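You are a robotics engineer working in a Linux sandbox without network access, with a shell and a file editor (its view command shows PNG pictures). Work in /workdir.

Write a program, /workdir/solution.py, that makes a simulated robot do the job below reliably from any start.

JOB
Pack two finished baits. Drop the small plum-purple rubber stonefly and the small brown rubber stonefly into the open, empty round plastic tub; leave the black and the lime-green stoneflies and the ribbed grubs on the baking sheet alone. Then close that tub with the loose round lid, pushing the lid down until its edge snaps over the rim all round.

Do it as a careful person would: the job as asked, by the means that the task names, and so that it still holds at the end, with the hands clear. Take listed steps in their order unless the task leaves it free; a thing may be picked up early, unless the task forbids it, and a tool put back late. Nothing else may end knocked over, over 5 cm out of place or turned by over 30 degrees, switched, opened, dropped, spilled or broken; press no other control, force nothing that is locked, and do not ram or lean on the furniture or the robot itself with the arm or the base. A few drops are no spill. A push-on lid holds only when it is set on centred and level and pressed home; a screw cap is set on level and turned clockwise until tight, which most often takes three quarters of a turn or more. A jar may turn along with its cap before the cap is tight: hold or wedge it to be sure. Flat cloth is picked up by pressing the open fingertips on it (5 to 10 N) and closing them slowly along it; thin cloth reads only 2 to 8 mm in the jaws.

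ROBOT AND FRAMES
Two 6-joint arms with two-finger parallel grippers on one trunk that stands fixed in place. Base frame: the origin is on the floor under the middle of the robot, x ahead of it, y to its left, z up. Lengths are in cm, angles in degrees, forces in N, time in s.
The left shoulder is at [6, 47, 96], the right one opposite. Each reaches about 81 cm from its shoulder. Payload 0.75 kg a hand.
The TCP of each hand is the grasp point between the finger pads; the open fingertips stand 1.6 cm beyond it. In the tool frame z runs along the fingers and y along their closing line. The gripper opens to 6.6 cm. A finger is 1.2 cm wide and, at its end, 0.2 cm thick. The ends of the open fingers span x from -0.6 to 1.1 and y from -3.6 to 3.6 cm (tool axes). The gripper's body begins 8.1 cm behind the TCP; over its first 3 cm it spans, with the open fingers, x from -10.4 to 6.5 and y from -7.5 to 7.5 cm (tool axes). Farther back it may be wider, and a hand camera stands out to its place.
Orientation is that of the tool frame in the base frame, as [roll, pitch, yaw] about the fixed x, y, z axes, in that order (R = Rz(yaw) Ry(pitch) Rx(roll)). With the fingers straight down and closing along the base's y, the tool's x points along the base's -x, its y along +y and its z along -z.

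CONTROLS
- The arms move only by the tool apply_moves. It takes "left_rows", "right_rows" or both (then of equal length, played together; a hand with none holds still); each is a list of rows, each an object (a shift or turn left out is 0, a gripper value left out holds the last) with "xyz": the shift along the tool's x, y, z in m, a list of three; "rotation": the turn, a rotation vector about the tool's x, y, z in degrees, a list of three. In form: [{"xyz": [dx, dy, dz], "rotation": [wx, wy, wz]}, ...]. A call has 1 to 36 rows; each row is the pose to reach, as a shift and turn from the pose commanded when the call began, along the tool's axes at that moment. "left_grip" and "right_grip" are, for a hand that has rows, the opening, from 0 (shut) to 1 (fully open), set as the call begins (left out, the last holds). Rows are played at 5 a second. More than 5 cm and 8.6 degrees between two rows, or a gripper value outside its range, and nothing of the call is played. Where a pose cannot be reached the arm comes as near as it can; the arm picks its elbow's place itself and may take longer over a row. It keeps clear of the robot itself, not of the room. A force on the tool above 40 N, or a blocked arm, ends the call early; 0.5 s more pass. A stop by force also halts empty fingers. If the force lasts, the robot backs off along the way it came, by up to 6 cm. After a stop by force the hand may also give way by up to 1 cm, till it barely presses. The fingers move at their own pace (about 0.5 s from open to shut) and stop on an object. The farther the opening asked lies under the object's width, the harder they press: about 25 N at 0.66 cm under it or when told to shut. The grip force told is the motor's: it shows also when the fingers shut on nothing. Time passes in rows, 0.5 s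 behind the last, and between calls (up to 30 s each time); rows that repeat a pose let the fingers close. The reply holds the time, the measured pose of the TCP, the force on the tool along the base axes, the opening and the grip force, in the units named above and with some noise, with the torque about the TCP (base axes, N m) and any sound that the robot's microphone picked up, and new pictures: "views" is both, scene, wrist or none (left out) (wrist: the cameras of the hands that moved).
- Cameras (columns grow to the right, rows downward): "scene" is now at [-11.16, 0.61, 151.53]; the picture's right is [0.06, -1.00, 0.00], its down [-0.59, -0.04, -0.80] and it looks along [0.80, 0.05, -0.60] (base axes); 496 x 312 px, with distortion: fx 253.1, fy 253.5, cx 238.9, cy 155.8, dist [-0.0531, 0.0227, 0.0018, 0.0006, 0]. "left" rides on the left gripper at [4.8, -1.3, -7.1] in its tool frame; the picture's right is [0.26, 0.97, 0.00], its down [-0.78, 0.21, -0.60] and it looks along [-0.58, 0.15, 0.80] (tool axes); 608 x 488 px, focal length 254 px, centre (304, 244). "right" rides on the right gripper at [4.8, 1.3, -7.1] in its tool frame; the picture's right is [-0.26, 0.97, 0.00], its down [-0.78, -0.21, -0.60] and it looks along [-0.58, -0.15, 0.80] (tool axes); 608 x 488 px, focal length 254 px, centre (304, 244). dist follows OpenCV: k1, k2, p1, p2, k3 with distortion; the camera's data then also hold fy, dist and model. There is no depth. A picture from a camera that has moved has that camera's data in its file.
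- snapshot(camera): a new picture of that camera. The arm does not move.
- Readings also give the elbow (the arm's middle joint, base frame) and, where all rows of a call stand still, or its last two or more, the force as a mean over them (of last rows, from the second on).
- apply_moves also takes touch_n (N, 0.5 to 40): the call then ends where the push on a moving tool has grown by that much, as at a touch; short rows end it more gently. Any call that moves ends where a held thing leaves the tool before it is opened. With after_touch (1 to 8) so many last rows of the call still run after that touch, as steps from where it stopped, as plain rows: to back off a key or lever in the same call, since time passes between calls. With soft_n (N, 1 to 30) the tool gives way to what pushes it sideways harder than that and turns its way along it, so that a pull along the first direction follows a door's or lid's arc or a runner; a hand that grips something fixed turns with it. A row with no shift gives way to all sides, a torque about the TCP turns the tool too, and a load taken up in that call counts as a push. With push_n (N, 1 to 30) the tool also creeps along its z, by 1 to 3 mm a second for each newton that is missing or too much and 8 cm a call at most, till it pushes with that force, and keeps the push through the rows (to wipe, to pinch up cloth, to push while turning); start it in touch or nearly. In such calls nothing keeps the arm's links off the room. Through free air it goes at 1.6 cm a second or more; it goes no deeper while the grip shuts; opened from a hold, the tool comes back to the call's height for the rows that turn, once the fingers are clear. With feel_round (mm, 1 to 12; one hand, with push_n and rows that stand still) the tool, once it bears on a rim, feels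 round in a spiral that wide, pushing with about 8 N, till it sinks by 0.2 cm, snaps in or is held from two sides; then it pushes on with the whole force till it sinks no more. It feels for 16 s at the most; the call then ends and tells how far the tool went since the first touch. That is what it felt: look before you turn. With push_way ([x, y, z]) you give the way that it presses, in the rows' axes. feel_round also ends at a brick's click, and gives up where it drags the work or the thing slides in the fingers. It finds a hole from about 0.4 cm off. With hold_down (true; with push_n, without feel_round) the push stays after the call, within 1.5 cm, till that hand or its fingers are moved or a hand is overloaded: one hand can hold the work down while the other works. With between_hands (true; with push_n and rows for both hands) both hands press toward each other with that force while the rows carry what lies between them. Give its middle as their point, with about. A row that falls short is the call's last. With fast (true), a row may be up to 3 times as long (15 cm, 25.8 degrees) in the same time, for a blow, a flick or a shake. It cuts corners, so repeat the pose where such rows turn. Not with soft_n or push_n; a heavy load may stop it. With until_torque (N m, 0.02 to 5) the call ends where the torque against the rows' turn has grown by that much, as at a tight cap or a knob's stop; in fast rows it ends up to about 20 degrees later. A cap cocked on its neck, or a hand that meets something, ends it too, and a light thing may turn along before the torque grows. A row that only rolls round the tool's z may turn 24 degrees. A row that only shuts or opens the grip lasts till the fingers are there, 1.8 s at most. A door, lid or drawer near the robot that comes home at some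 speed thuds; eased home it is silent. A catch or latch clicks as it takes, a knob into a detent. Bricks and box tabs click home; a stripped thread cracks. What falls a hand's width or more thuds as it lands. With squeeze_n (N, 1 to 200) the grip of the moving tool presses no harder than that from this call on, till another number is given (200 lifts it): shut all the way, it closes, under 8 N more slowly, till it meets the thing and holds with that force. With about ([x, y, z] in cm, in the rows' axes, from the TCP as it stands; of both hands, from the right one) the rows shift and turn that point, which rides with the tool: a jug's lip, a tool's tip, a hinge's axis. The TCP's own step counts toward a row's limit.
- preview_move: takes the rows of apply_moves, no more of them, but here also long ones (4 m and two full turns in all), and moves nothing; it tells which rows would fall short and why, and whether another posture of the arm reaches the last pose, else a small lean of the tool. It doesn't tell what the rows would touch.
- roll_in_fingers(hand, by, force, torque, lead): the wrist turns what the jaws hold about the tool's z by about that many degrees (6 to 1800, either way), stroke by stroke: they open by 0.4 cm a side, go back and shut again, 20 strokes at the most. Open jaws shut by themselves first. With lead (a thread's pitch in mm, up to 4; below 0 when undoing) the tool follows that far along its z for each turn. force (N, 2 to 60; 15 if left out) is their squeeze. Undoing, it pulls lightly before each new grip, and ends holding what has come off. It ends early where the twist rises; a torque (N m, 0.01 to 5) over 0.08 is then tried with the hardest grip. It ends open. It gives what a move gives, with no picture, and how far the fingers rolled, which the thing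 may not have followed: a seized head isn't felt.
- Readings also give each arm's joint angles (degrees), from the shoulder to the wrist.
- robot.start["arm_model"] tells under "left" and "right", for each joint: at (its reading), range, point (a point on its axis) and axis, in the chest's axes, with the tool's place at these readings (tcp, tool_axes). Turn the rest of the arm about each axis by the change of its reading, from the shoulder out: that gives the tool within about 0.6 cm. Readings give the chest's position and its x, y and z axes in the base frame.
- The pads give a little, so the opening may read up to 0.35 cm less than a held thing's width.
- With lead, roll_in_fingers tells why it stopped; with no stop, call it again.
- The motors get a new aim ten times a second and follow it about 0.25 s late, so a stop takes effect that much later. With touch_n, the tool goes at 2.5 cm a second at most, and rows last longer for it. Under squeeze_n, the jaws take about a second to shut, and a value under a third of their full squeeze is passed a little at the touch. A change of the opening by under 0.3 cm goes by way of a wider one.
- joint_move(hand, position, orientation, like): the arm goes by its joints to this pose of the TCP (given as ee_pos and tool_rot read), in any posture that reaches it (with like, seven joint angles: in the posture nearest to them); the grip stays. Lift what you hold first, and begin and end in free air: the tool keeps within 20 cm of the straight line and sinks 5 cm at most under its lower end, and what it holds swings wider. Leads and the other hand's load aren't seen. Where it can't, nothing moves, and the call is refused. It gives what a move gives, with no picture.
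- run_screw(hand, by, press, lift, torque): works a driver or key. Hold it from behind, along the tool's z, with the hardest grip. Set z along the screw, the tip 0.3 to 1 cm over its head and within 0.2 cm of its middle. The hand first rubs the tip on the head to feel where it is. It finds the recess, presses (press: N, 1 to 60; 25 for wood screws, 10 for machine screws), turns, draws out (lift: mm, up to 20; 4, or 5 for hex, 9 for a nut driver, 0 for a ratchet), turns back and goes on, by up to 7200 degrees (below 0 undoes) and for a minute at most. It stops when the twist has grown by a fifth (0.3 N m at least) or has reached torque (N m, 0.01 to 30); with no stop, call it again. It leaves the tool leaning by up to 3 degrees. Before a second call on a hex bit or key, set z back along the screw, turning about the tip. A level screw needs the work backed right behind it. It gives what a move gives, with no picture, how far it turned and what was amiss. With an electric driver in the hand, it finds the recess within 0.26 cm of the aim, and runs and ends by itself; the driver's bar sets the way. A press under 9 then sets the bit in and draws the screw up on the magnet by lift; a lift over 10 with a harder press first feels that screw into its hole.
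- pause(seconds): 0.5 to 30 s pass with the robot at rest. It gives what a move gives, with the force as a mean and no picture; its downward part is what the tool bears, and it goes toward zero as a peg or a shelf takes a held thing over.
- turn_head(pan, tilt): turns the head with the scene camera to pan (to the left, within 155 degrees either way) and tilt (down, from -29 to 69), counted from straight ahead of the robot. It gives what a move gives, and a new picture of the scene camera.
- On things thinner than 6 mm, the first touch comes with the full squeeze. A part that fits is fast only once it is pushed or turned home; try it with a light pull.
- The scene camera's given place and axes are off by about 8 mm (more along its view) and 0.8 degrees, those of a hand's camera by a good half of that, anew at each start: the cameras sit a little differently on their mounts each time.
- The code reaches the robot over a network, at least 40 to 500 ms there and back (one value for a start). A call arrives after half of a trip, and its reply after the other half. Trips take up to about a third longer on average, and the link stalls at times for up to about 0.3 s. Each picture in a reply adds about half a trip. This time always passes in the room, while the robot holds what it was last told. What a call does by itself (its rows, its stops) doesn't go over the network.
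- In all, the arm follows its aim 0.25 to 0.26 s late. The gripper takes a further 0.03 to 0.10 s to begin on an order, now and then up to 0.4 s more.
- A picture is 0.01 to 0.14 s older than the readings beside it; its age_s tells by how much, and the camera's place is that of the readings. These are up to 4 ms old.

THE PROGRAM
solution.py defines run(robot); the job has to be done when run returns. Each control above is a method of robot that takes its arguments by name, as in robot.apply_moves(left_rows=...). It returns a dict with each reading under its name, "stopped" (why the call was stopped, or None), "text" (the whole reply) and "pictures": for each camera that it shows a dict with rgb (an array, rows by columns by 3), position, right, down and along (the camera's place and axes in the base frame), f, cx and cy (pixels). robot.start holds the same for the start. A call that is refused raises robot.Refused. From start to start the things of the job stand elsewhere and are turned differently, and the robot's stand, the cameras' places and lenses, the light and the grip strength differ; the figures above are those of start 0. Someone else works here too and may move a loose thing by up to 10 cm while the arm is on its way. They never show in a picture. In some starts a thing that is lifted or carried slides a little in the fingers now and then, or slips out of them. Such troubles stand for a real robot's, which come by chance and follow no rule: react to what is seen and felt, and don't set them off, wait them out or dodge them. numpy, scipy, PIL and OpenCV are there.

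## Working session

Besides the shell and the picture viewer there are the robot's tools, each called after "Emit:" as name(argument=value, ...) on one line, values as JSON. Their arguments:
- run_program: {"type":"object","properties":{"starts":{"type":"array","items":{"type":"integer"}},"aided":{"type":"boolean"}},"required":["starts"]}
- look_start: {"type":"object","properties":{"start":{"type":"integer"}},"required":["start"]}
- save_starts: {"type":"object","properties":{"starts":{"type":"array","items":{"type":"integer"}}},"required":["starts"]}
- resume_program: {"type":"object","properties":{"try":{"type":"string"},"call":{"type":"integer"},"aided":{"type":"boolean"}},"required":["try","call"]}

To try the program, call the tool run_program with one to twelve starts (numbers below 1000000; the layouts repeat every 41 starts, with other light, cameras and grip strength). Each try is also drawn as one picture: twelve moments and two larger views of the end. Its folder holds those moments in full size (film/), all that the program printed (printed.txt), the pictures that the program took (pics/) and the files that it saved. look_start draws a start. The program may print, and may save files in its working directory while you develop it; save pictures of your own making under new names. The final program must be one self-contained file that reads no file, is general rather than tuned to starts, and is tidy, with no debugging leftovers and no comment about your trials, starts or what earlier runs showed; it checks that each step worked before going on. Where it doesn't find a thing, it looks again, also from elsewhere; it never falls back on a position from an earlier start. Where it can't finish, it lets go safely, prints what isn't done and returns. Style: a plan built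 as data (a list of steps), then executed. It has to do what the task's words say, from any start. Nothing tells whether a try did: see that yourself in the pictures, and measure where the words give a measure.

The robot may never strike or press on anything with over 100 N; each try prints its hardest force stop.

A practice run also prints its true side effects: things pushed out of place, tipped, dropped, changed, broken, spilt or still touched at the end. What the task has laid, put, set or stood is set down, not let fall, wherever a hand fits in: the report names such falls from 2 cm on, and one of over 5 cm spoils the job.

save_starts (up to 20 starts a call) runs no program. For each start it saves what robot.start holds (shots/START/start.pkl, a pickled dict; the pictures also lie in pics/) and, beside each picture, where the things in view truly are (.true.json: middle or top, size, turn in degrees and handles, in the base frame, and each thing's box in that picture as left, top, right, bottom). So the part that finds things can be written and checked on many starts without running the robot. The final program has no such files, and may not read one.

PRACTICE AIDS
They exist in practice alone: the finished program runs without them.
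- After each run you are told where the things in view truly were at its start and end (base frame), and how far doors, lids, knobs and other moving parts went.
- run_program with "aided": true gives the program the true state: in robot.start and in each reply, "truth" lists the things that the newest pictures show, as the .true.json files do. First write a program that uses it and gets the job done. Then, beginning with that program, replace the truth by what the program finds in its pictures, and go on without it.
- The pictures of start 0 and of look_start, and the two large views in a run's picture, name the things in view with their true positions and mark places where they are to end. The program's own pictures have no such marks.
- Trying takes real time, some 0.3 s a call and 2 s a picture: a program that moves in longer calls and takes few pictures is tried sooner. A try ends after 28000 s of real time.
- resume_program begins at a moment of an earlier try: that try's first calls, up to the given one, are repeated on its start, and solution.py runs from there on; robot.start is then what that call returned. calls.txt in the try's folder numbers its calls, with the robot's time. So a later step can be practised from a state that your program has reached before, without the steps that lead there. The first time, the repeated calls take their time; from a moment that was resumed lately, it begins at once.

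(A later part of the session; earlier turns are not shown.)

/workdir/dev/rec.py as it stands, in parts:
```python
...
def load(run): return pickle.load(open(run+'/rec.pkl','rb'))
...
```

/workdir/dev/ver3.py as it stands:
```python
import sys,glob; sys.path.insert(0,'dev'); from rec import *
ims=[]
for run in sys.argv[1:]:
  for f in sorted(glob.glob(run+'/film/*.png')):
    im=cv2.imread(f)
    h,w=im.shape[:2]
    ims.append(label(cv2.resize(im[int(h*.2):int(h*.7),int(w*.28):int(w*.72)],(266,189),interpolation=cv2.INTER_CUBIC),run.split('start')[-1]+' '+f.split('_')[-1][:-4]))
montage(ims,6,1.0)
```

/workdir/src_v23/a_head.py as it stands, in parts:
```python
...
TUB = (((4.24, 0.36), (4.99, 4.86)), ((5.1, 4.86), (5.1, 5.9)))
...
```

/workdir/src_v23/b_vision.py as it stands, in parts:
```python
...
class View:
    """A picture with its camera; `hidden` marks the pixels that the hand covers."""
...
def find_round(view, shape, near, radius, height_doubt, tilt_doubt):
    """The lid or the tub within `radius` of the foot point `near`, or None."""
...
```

View /workdir/dev/a.png

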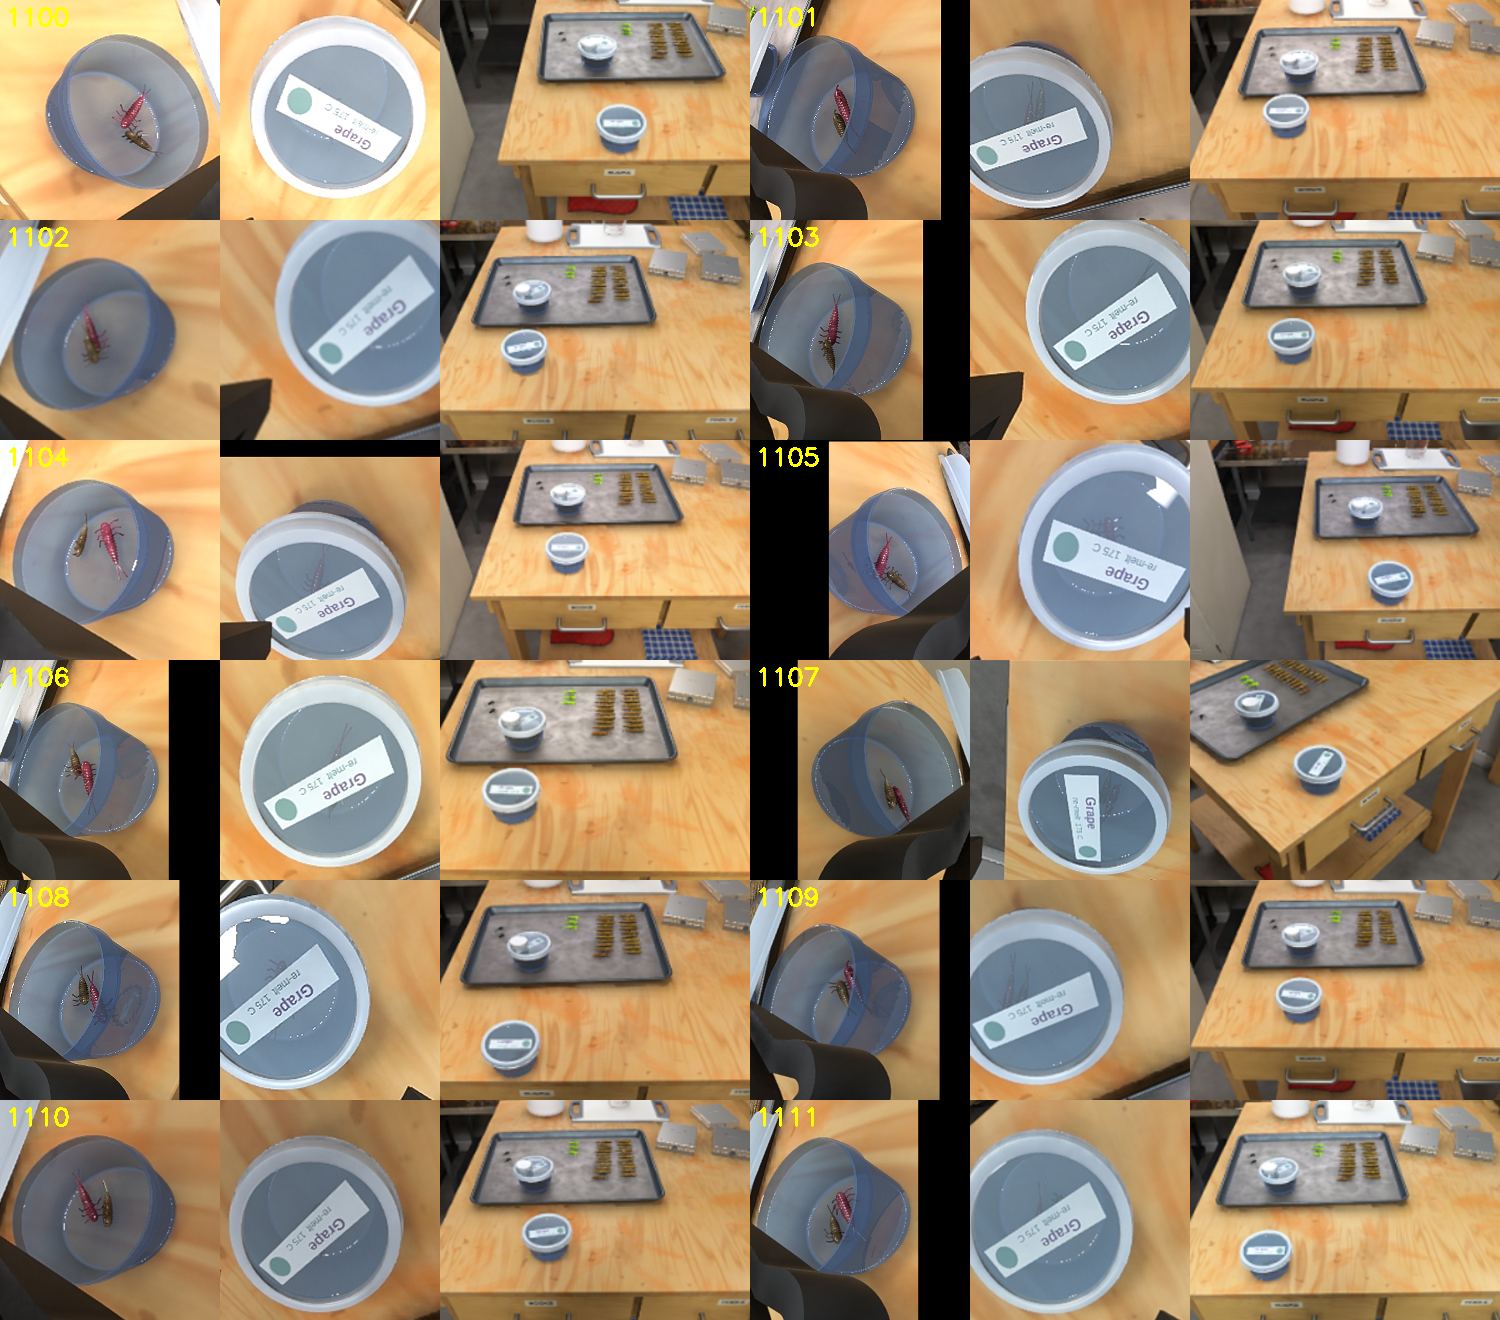

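```bash
cd /workdir; cat > dev/t_track.py <<'P'
import sys,glob; sys.path.insert(0,'dev'); from rec import *
def view(f):
    j=json.load(open(f[:-3]+'json')); j['rgb']=cv2.imread(f)[...,::-1]; return View(j)
run=sys.argv[1]; near=np.array([float(sys.argv[2]),float(sys.argv[3]),94.])
for f in sorted(glob.glob(run+'/pics/*.png')):
    t=find_round(view(f),TUB,near,12,0.02 if 'scene' in f else 1.0,0.3 if 'scene' in f else 4.0); print(f.split('/')[-1],t and (t.foot,round(t.support,2)))
P
python3 dev/t_track.py runs/097_start1100 41.4 -6; python3 dev/ver3.py runs/097_start1100; sed -n 18,90p runs/097_start1100/calls.txt | tr '\n' ';'
```

```text
000_left.png None
000_right.png (array([42.27, -4.26, 95.11]), np.float64(0.54))
000_scene.png (array([41.56, -3.89, 94.  ]), np.float64(0.87))
006_scene.png (array([41.14, -3.59, 94.  ]), np.float64(0.87))
009_right.png (array([42.03, -3.94, 94.66]), np.float64(0.99))
014_left.png None
019_right.png None
022_right.png None
037_scene.png (array([43.37, -8.31, 94.  ]), np.float64(0.88))
041_right.png (array([44.38, -9.97, 94.32]), np.float64(0.75))
046_left.png None
051_right.png None
054_right.png None
065_right.png None
077_right.png (array([ 44.15, -10.05,  94.34]), np.float64(0.74))
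086_right.png (array([ 44.23, -10.09,  94.33]), np.float64(0.83))
090_left.png None
093_left.png (array([46.87, -7.44, 93.99]), np.float64(0.46))
096_left.png None
108_left.png (array([43.36, -9.38, 94.08]), np.float64(0.72))
117_left.png (array([43.31, -9.46, 94.07]), np.float64(0.82))
121_right.png (array([ 44.42, -10.01,  94.27]), np.float64(0.74))
123_right.png (array([ 43.79, -10.51,  93.49]), np.float64(0.38))
136_right.png (array([ 44.31, -10.46,  94.13]), np.float64(0.88))
138_right.png (array([ 44.3 , -10.42,  94.12]), np.float64(0.87))
151_right.png (array([ 44.33, -10.43,  94.12]), np.float64(0.85))
156_right.png (array([ 40.14, -19.32,  89.73]), np.float64(0.37))
158_right.png None
160_right.png None
163_right.png None
165_right.png (array([43.63, -9.59, 95.15]), np.float64(0.77))
168_right.png None
170_right.png None
172_right.png None
174_right.png (array([42.67, -8.22, 95.16]), np.float64(0.43))
187_right.png (array([40.74, -8.45, 96.31]), np.float64(0.67))
192_right.png (array([ 42.29, -10.11,  95.89]), np.float64(0.67))
18 44.2 s apply_moves;19 47.4 s apply_moves;20 48.4 s apply_moves;21 49.6 s apply_moves;22 50.4 s joint_move;23 52.2 s apply_moves;24 53.1 s joint_move;25 55.1 s apply_moves;26 60.1 s apply_moves;27 61.2 s turn_head;28 67.6 s apply_moves;29 68.8 s apply_moves;30 68.9 s snapshot;31 73.7 s apply_moves;32 78.9 s apply_moves;33 79.0 s snapshot;34 85.0 s apply_moves;35 90.2 s apply_moves;36 90.3 s snapshot;37 91.8 s apply_moves;38 93.8 s apply_moves;39 93.9 s snapshot;40 95.5 s apply_moves;41 96.9 s apply_moves;42 100.1 s apply_moves;43 101.1 s apply_moves;44 102.3 s apply_moves;45 103.2 s apply_moves;46 104.0 s joint_move;47 105.4 s apply_moves;48 105.5 s snapshot;49 107.1 s apply_moves;50 110.3 s apply_moves;51 111.3 s apply_moves;52 113.7 s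 apply_moves;53 114.9 s apply_moves;54 115.7 s joint_move;55 117.9 s apply_moves;56 120.1 s apply_moves;57 120.2 s snapshot;58 122.3 s apply_moves;59 124.7 s apply_moves;60 125.9 s apply_moves;61 128.5 s apply_moves;62 130.3 s apply_moves;63 131.8 s apply_moves;64 133.2 s apply_moves;65 133.3 s snapshot;66 138.1 s apply_moves;67 142.5 s apply_moves;68 142.6 s snapshot;69 146.1 s apply_moves;70 146.3 s snapshot;71 147.7 s apply_moves;72 149.7 s apply_moves;73 149.8 s snapshot;74 151.5 s apply_moves;75 154.7 s apply_moves;76 155.7 s apply_moves;77 158.3 s apply_moves;78 159.6 s apply_moves;79 160.6 s apply_moves;80 161.4 s joint_move;81 163.5 s apply_moves;82 166.6 s apply_moves;83 166.7 s snapshot;84 169.1 s apply_moves;85 171.0 s apply_moves;86 172.2 s apply_moves;87 174.3 s apply_moves;88 176.3 s apply_moves;89 177.7 s apply_moves;90 178.9 s apply_moves;
```

View /workdir/dev/a.png

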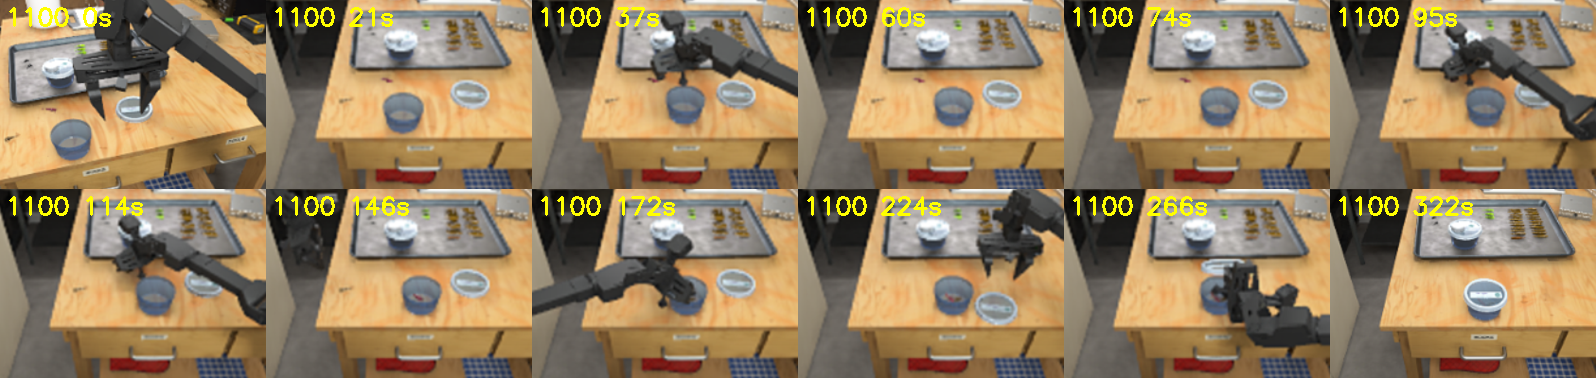

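Emit:
run_program(starts=[1112,1113,1114,1115,1116,1117,1118,1119,1120,1121,1122,1123])

```text
start 1112: the program ran to its end; ended at 244 s after 135 calls; force stops 0; side effects: none; picture: runs/098_start1112/film.png
truly, at the start (base frame, cm): plum stonefly middle [41.5, 26.0, 94.3], turned 174.0 degrees; bait tub middle [37.1, 4.8, 97.0], turned -169.0 degrees; brown stonefly middle [46.3, 28.4, 94.3], turned -71.0 degrees; tool drawer middle [43.6, -37.4, 83.5], slid to 0.0 (shut 0.0, open 30.0); jug cap middle [61.9, 12.0, 101.2], turned -90.0 degrees; tub lid middle [62.9, 9.7, 99.9], turned -90.0 degrees; plastisol puck middle [62.9, 9.7, 96.7], turned -90.0 degrees; bait tub middle [62.9, 9.7, 97.4], turned -90.0 degrees; hook drawer middle [43.6, 5.4, 83.5], slid to 0.0 (shut 0.0, open 30.0); tub lid middle [42.0, -10.0, 94.6], turned -90.0 degrees
truly, at the end (base frame, cm): bait tub middle [36.4, 6.2, 97.0], turned -174.0 degrees; tool drawer middle [43.6, -37.4, 83.5], slid to 0.0 (shut 0.0, open 30.0); tub lid middle [36.4, 6.2, 99.6], turned -89.0 degrees
truly, parts that move: tool drawer slides from 0 (shut) to 300 (open) mm: 0 at the start, 0 to 0 on the way, 0 at the end; hook drawer slides from 0 (shut) to 300 (open) mm: 0 at the start, 0 to 0 on the way, 0 at the end
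done

start 1113: the program ran to its end; ended at 243 s after 133 calls; force stops 0; side effects: none; picture: runs/098_start1113/film.png
truly, at the start (base frame, cm): plum stonefly middle [44.4, 24.1, 94.3], turned -50.0 degrees; bait tub middle [43.7, 8.8, 97.0], turned -90.0 degrees; brown stonefly middle [34.0, 28.6, 94.3], turned 35.0 degrees; tool drawer middle [43.6, -32.4, 83.5], slid to 0.0 (shut 0.0, open 30.0); jug cap middle [61.9, 17.0, 101.2], turned -90.0 degrees; tub lid middle [42.0, -5.0, 94.6], turned -90.0 degrees; tub lid middle [62.9, 14.7, 99.9], turned -90.0 degrees; hook drawer middle [43.6, 10.4, 83.5], slid to 0.0 (shut 0.0, open 30.0); plastisol puck middle [62.9, 14.7, 96.7], turned -90.0 degrees; bait tub middle [62.9, 14.7, 97.4], turned -90.0 degrees
truly, at the end (base frame, cm): bait tub middle [42.1, 9.3, 97.0], turned -89.0 degrees; tool drawer middle [43.6, -32.4, 83.5], slid to 0.0 (shut 0.0, open 30.0); tub lid middle [42.1, 9.3, 99.6], turned -71.0 degrees; chartreuse bottle cap middle [56.0, -82.0, 108.0], turned -90.0 degrees
truly, parts that move: tool drawer slides from 0 (shut) to 300 (open) mm: 0 at the start, 0 to 0 on the way, 0 at the end; hook drawer slides from 0 (shut) to 300 (open) mm: 0 at the start, 0 to 0 on the way, 0 at the end
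done

start 1114: the program ran to its end; ended at 266 s after 155 calls; force stops 0; side effects: none; picture: runs/098_start1114/film.png
truly, at the start (base frame, cm): plum stonefly middle [44.5, 4.1, 94.3], turned -81.0 degrees; bait tub middle [45.3, -7.5, 97.0], turned -44.0 degrees; brown stonefly middle [49.1, 8.0, 94.3], turned 47.0 degrees; tub lid middle [52.0, -25.0, 94.6], turned -90.0 degrees; hook drawer middle [53.6, -9.6, 83.5], slid to 0.0 (shut 0.0, open 30.0)
truly, at the end (base frame, cm): plum stonefly middle [43.2, -7.8, 94.7], turned -49.0 degrees; bait tub middle [43.7, -7.8, 97.0], turned -42.0 degrees; brown stonefly middle [45.8, -8.5, 94.7], turned 127.0 degrees; tool drawer middle [53.6, -52.4, 83.5], slid to 0.0 (shut 0.0, open 30.0)
truly, parts that move: hook drawer slides from 0 (shut) to 300 (open) mm: 0 at the start, 0 to 0 on the way, 0 at the end; tool drawer slides from 0 (shut) to 300 (open) mm: 0 at the start, 0 to 0 on the way, 0 at the end
done

start 1115: the program ran to its end; ended at 279 s after 157 calls; force stops 0; side effects: none; picture: runs/098_start1115/film.png
truly, at the start (base frame, cm): plum stonefly middle [52.8, 20.7, 94.3], turned 42.0 degrees; bait tub middle [50.9, 1.5, 97.0], turned -153.0 degrees; brown stonefly middle [39.9, 12.0, 94.3], turned -160.0 degrees; tool drawer middle [53.6, -42.4, 83.5], slid to 0.0 (shut 0.0, open 30.0); tub lid middle [52.0, -15.0, 94.6], turned -90.0 degrees
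truly, at the end (base frame, cm): bait tub middle [49.3, 2.2, 97.0], turned -159.0 degrees; tool drawer middle [53.6, -42.4, 83.5], slid to 0.0 (shut 0.0, open 30.0)
truly, parts that move: tool drawer slides from 0 (shut) to 300 (open) mm: 0 at the start, 0 to 0 on the way, 0 at the end; hook drawer slides from 0 (shut) to 300 (open) mm: 0 at the start, 0 to 0 on the way, 0 at the end
done

start 1116: the program ran to its end; ended at 252 s after 132 calls; force stops 0; side effects: none; picture: runs/098_start1116/film.png
truly, at the start (base frame, cm): plum stonefly middle [52.5, 13.5, 94.3], turned -157.0 degrees; bait tub middle [41.6, 12.4, 97.0], turned 7.0 degrees; brown stonefly middle [32.0, 19.1, 94.3], turned 58.0 degrees; tool drawer middle [48.6, -37.4, 83.5], slid to 0.0 (shut 0.0, open 30.0); jug cap middle [66.9, 12.0, 101.2], turned -90.0 degrees; tub lid middle [47.0, -10.0, 94.6], turned -90.0 degrees; hook drawer middle [48.6, 5.4, 83.5], slid to 0.0 (shut 0.0, open 30.0)
truly, at the end (base frame, cm): bait tub middle [40.5, 12.5, 97.0], turned 9.0 degrees; tub lid middle [40.5, 12.5, 99.6], turned -81.0 degrees; tool drawer middle [48.6, -37.4, 83.5], slid to 0.0 (shut 0.0, open 30.0)
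truly, parts that move: tool drawer slides from 0 (shut) to 300 (open) mm: 0 at the start, 0 to 0 on the way, 0 at the end; hook drawer slides from 0 (shut) to 300 (open) mm: 0 at the start, 0 to 0 on the way, 0 at the end
done

start 1117: the program ran to its end; ended at 293 s after 142 calls; force stops 0; side effects: none; picture: runs/098_start1117/film.png
truly, at the start (base frame, cm): bait tub middle [47.8, -10.4, 97.0], turned -69.0 degrees; brown stonefly middle [37.2, 9.7, 94.3], turned -73.0 degrees; tub lid middle [47.0, -30.0, 94.6], turned -90.0 degrees; hook drawer middle [48.6, -14.6, 83.5], slid to 0.0 (shut 0.0, open 30.0); jug cap middle [66.9, -8.0, 101.2], turned -90.0 degrees
truly, at the end (base frame, cm): plum stonefly middle [48.0, -9.6, 94.7], turned -137.0 degrees; bait tub middle [47.1, -10.5, 97.0], turned -66.0 degrees; brown stonefly middle [47.7, -8.0, 94.7], turned -139.0 degrees; tool drawer middle [48.6, -57.4, 83.5], slid to 0.0 (shut 0.0, open 30.0); tub lid middle [47.1, -10.5, 99.6], turned -89.0 degrees
truly, parts that move: hook drawer slides from 0 (shut) to 300 (open) mm: 0 at the start, 0 to 0 on the way, 0 at the end; tool drawer slides from 0 (shut) to 300 (open) mm: 0 at the start, 0 to 0 on the way, 0 at the end
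done

start 1118: the program ran to its end; ended at 267 s after 132 calls; force stops 0; side effects: none; picture: runs/098_start1118/film.png
truly, at the start (base frame, cm): plum stonefly middle [48.7, 27.2, 94.3], turned 152.0 degrees; bait tub middle [37.2, 11.0, 97.0], turned 17.0 degrees; brown stonefly middle [28.8, 22.4, 94.3], turned -106.0 degrees; tool drawer middle [43.6, -32.4, 83.5], slid to 0.0 (shut 0.0, open 30.0); jug cap middle [61.9, 17.0, 101.2], turned -90.0 degrees; tub lid middle [42.0, -5.0, 94.6], turned -90.0 degrees; tub lid middle [62.9, 14.7, 99.9], turned -90.0 degrees; hook drawer middle [43.6, 10.4, 83.5], slid to 0.0 (shut 0.0, open 30.0); plastisol puck middle [62.9, 14.7, 96.7], turned -90.0 degrees; bait tub middle [62.9, 14.7, 97.4], turned -90.0 degrees; chartreuse bottle cap middle [56.0, -82.0, 108.0], turned -90.0 degrees
truly, at the end (base frame, cm): bait tub middle [36.2, 11.7, 97.0], turned 16.0 degrees; tool drawer middle [43.6, -32.4, 83.5], slid to 0.0 (shut 0.0, open 30.0); tub lid middle [36.2, 11.7, 99.6], turned -82.0 degrees; chartreuse bottle cap middle [56.0, -82.0, 108.0], turned -90.0 degrees
truly, parts that move: tool drawer slides from 0 (shut) to 300 (open) mm: 0 at the start, 0 to 0 on the way, 0 at the end; hook drawer slides from 0 (shut) to 300 (open) mm: 0 at the start, 0 to 0 on the way, 0 at the end
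done

start 1119: the program ran to its end; ended at 243 s after 143 calls; force stops 0; side effects: none; picture: runs/098_start1119/film.png
truly, at the start (base frame, cm): bait tub middle [40.0, 10.3, 97.0], turned -87.0 degrees; brown stonefly middle [41.4, 30.1, 94.3], turned -106.0 degrees; tool drawer middle [43.6, -32.4, 83.5], slid to 0.0 (shut 0.0, open 30.0); jug cap middle [61.9, 17.0, 101.2], turned -90.0 degrees; tub lid middle [62.9, 14.7, 99.9], turned -90.0 degrees; hook drawer middle [43.6, 10.4, 83.5], slid to 0.0 (shut 0.0, open 30.0); plastisol puck middle [62.9, 14.7, 96.7], turned -90.0 degrees; bait tub middle [62.9, 14.7, 97.4], turned -90.0 degrees; tub lid middle [42.0, -5.0, 94.6], turned -90.0 degrees; chartreuse bottle cap middle [56.0, -82.0, 108.0], turned -90.0 degrees
truly, at the end (base frame, cm): bait tub middle [33.7, 9.5, 97.0], turned -85.0 degrees; tool drawer middle [43.6, -32.4, 83.5], slid to 0.0 (shut 0.0, open 30.0); tub lid middle [33.7, 9.5, 99.6], turned -84.0 degrees; chartreuse bottle cap middle [56.0, -82.0, 108.0], turned -90.0 degrees
truly, parts that move: tool drawer slides from 0 (shut) to 300 (open) mm: 0 at the start, 0 to 0 on the way, 0 at the end; hook drawer slides from 0 (shut) to 300 (open) mm: 0 at the start, 0 to 0 on the way, 0 at the end
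done

start 1120: the program ran to its end; ended at 253 s after 138 calls; force stops 0; side effects: none; picture: runs/098_start1120/film.png
truly, at the start (base frame, cm): plum stonefly middle [33.9, 13.0, 94.3], turned -75.0 degrees; bait tub middle [34.0, -8.1, 97.0], turned -121.0 degrees; brown stonefly middle [44.7, 13.6, 94.3], turned 108.0 degrees; tub lid middle [42.0, -25.0, 94.6], turned -90.0 degrees; hook drawer middle [43.6, -9.6, 83.5], slid to 0.0 (shut 0.0, open 30.0); jug cap middle [61.9, -3.0, 101.2], turned -90.0 degrees; tub lid middle [62.9, -5.3, 99.9], turned -90.0 degrees; plastisol puck middle [62.9, -5.3, 96.7], turned -90.0 degrees; bait tub middle [62.9, -5.3, 97.4], turned -90.0 degrees
truly, at the end (base frame, cm): plum stonefly middle [33.1, -7.8, 94.7], turned -61.0 degrees; bait tub middle [32.9, -7.9, 97.0], turned -120.0 degrees; brown stonefly middle [32.7, -10.8, 94.7], turned 141.0 degrees; tool drawer middle [43.6, -52.4, 83.5], slid to 0.0 (shut 0.0, open 30.0); tub lid middle [32.9, -7.9, 99.6], turned -89.0 degrees
truly, parts that move: hook drawer slides from 0 (shut) to 300 (open) mm: 0 at the start, 0 to 0 on the way, 0 at the end; tool drawer slides from 0 (shut) to 300 (open) mm: 0 at the start, 0 to 0 on the way, 0 at the end
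done

start 1121: the program ran to its end; ended at 288 s after 162 calls; force stops 0; side effects: none; picture: runs/098_start1121/film.png
truly, at the start (base frame, cm): plum stonefly middle [39.5, 31.3, 94.3], turned 179.0 degrees; bait tub middle [34.3, 11.1, 97.0], turned -23.0 degrees; brown stonefly middle [31.2, 26.1, 94.3], turned -125.0 degrees; tool drawer middle [43.6, -32.4, 83.5], slid to 0.0 (shut 0.0, open 30.0); jug cap middle [61.9, 17.0, 101.2], turned -90.0 degrees; tub lid middle [62.9, 14.7, 99.9], turned -90.0 degrees; hook drawer middle [43.6, 10.4, 83.5], slid to 0.0 (shut 0.0, open 30.0); plastisol puck middle [62.9, 14.7, 96.7], turned -90.0 degrees; bait tub middle [62.9, 14.7, 97.4], turned -90.0 degrees; tub lid middle [42.0, -5.0, 94.6], turned -90.0 degrees; chartreuse bottle cap middle [56.0, -82.0, 108.0], turned -90.0 degrees
truly, at the end (base frame, cm): bait tub middle [32.8, 11.9, 97.0], turned -21.0 degrees; tool drawer middle [43.6, -32.4, 83.5], slid to 0.0 (shut 0.0, open 30.0); tub lid middle [32.8, 11.9, 99.6], turned -92.0 degrees; chartreuse bottle cap middle [56.0, -82.0, 108.0], turned -90.0 degrees
truly, parts that move: tool drawer slides from 0 (shut) to 300 (open) mm: 0 at the start, 0 to 0 on the way, 0 at the end; hook drawer slides from 0 (shut) to 300 (open) mm: 0 at the start, 0 to 0 on the way, 0 at the end
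drop the plum stonefly: the left arm was stopped: stopped in row 7 (left hand): the held thing left the tool; the commanded pose is now the measured one
done

start 1122: the program ran to its end; ended at 287 s after 131 calls; force stops 0; side effects: none; picture: runs/098_start1122/film.png
truly, at the start (base frame, cm): plum stonefly middle [39.5, 28.7, 94.3], turned -86.0 degrees; bait tub middle [45.7, 10.4, 97.0], turned 119.0 degrees; brown stonefly middle [39.2, 23.5, 94.3], turned 36.0 degrees; tool drawer middle [48.6, -37.4, 83.5], slid to 0.0 (shut 0.0, open 30.0); jug cap middle [66.9, 12.0, 101.2], turned -90.0 degrees
truly, at the end (base frame, cm): bait tub middle [44.3, 10.4, 97.0], turned 122.0 degrees; tool drawer middle [48.6, -37.4, 83.5], slid to 0.0 (shut 0.0, open 30.0); tub lid middle [44.3, 10.4, 99.6], turned -80.0 degrees
truly, parts that move: tool drawer slides from 0 (shut) to 300 (open) mm: 0 at the start, 0 to 0 on the way, 0 at the end; hook drawer slides from 0 (shut) to 300 (open) mm: 0 at the start, 0 to 0 on the way, 0 at the end
done

start 1123: the program ran to its end; ended at 300 s after 170 calls; force stops 0; side effects: none; picture: runs/098_start1123/film.png
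truly, at the start (base frame, cm): plum stonefly middle [39.1, 27.5, 94.3], turned -160.0 degrees; bait tub middle [40.1, 16.6, 97.0], turned -40.0 degrees; brown stonefly middle [54.8, 41.2, 94.3], turned -179.0 degrees; jug cap middle [66.9, 22.0, 101.2], turned -90.0 degrees; tub lid middle [47.0, 0.0, 94.6], turned -90.0 degrees; tool drawer middle [48.6, -27.4, 83.5], slid to 0.0 (shut 0.0, open 30.0); hook drawer middle [48.6, 15.4, 83.5], slid to 0.0 (shut 0.0, open 30.0); tub lid middle [67.9, 19.7, 99.9], turned -90.0 degrees
truly, at the end (base frame, cm): bait tub middle [37.8, 16.9, 97.0], turned -36.0 degrees; tub lid middle [37.8, 16.9, 99.6], turned -71.0 degrees; tool drawer middle [48.6, -27.4, 83.5], slid to 0.0 (shut 0.0, open 30.0)
truly, parts that move: tool drawer slides from 0 (shut) to 300 (open) mm: 0 at the start, 0 to 0 on the way, 0 at the end; hook drawer slides from 0 (shut) to 300 (open) mm: 0 at the start, 0 to 0 on the way, 0 at the end
pick up the plum stonefly: the plum stonefly is not in the fingers
done
```

```bash
cd /workdir; python3 dev/ver3.py runs/098_start1119 runs/098_start1121; cp dev/a.png dev/b.png; python3 dev/t_track.py runs/098_start1119 37 10 | grep -v None | head -12; python3 dev/ver4.py runs/098_start*
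```

```text
000_left.png (array([38.79,  8.94, 95.23]), np.float64(0.48))
000_scene.png (array([39.37, 10.36, 94.  ]), np.float64(0.87))
006_scene.png (array([39.6 , 10.39, 94.  ]), np.float64(0.87))
009_left.png (array([38.65,  9.86, 94.76]), np.float64(0.72))
011_left.png (array([33.47,  8.97, 95.29]), np.float64(0.34))
042_left.png (array([32.99,  9.34, 94.98]), np.float64(0.57))
044_left.png (array([33.  ,  9.35, 94.75]), np.float64(0.81))
054_left.png (array([33.02,  8.88, 94.76]), np.float64(0.84))
060_left.png (array([34.14,  9.18, 95.84]), np.float64(0.8))
063_left.png (array([34.62,  9.55, 95.71]), np.float64(0.54))
076_left.png (array([32.97,  8.9 , 94.78]), np.float64(0.76))
086_left.png (array([32.85,  8.87, 94.77]), np.float64(0.91))
```

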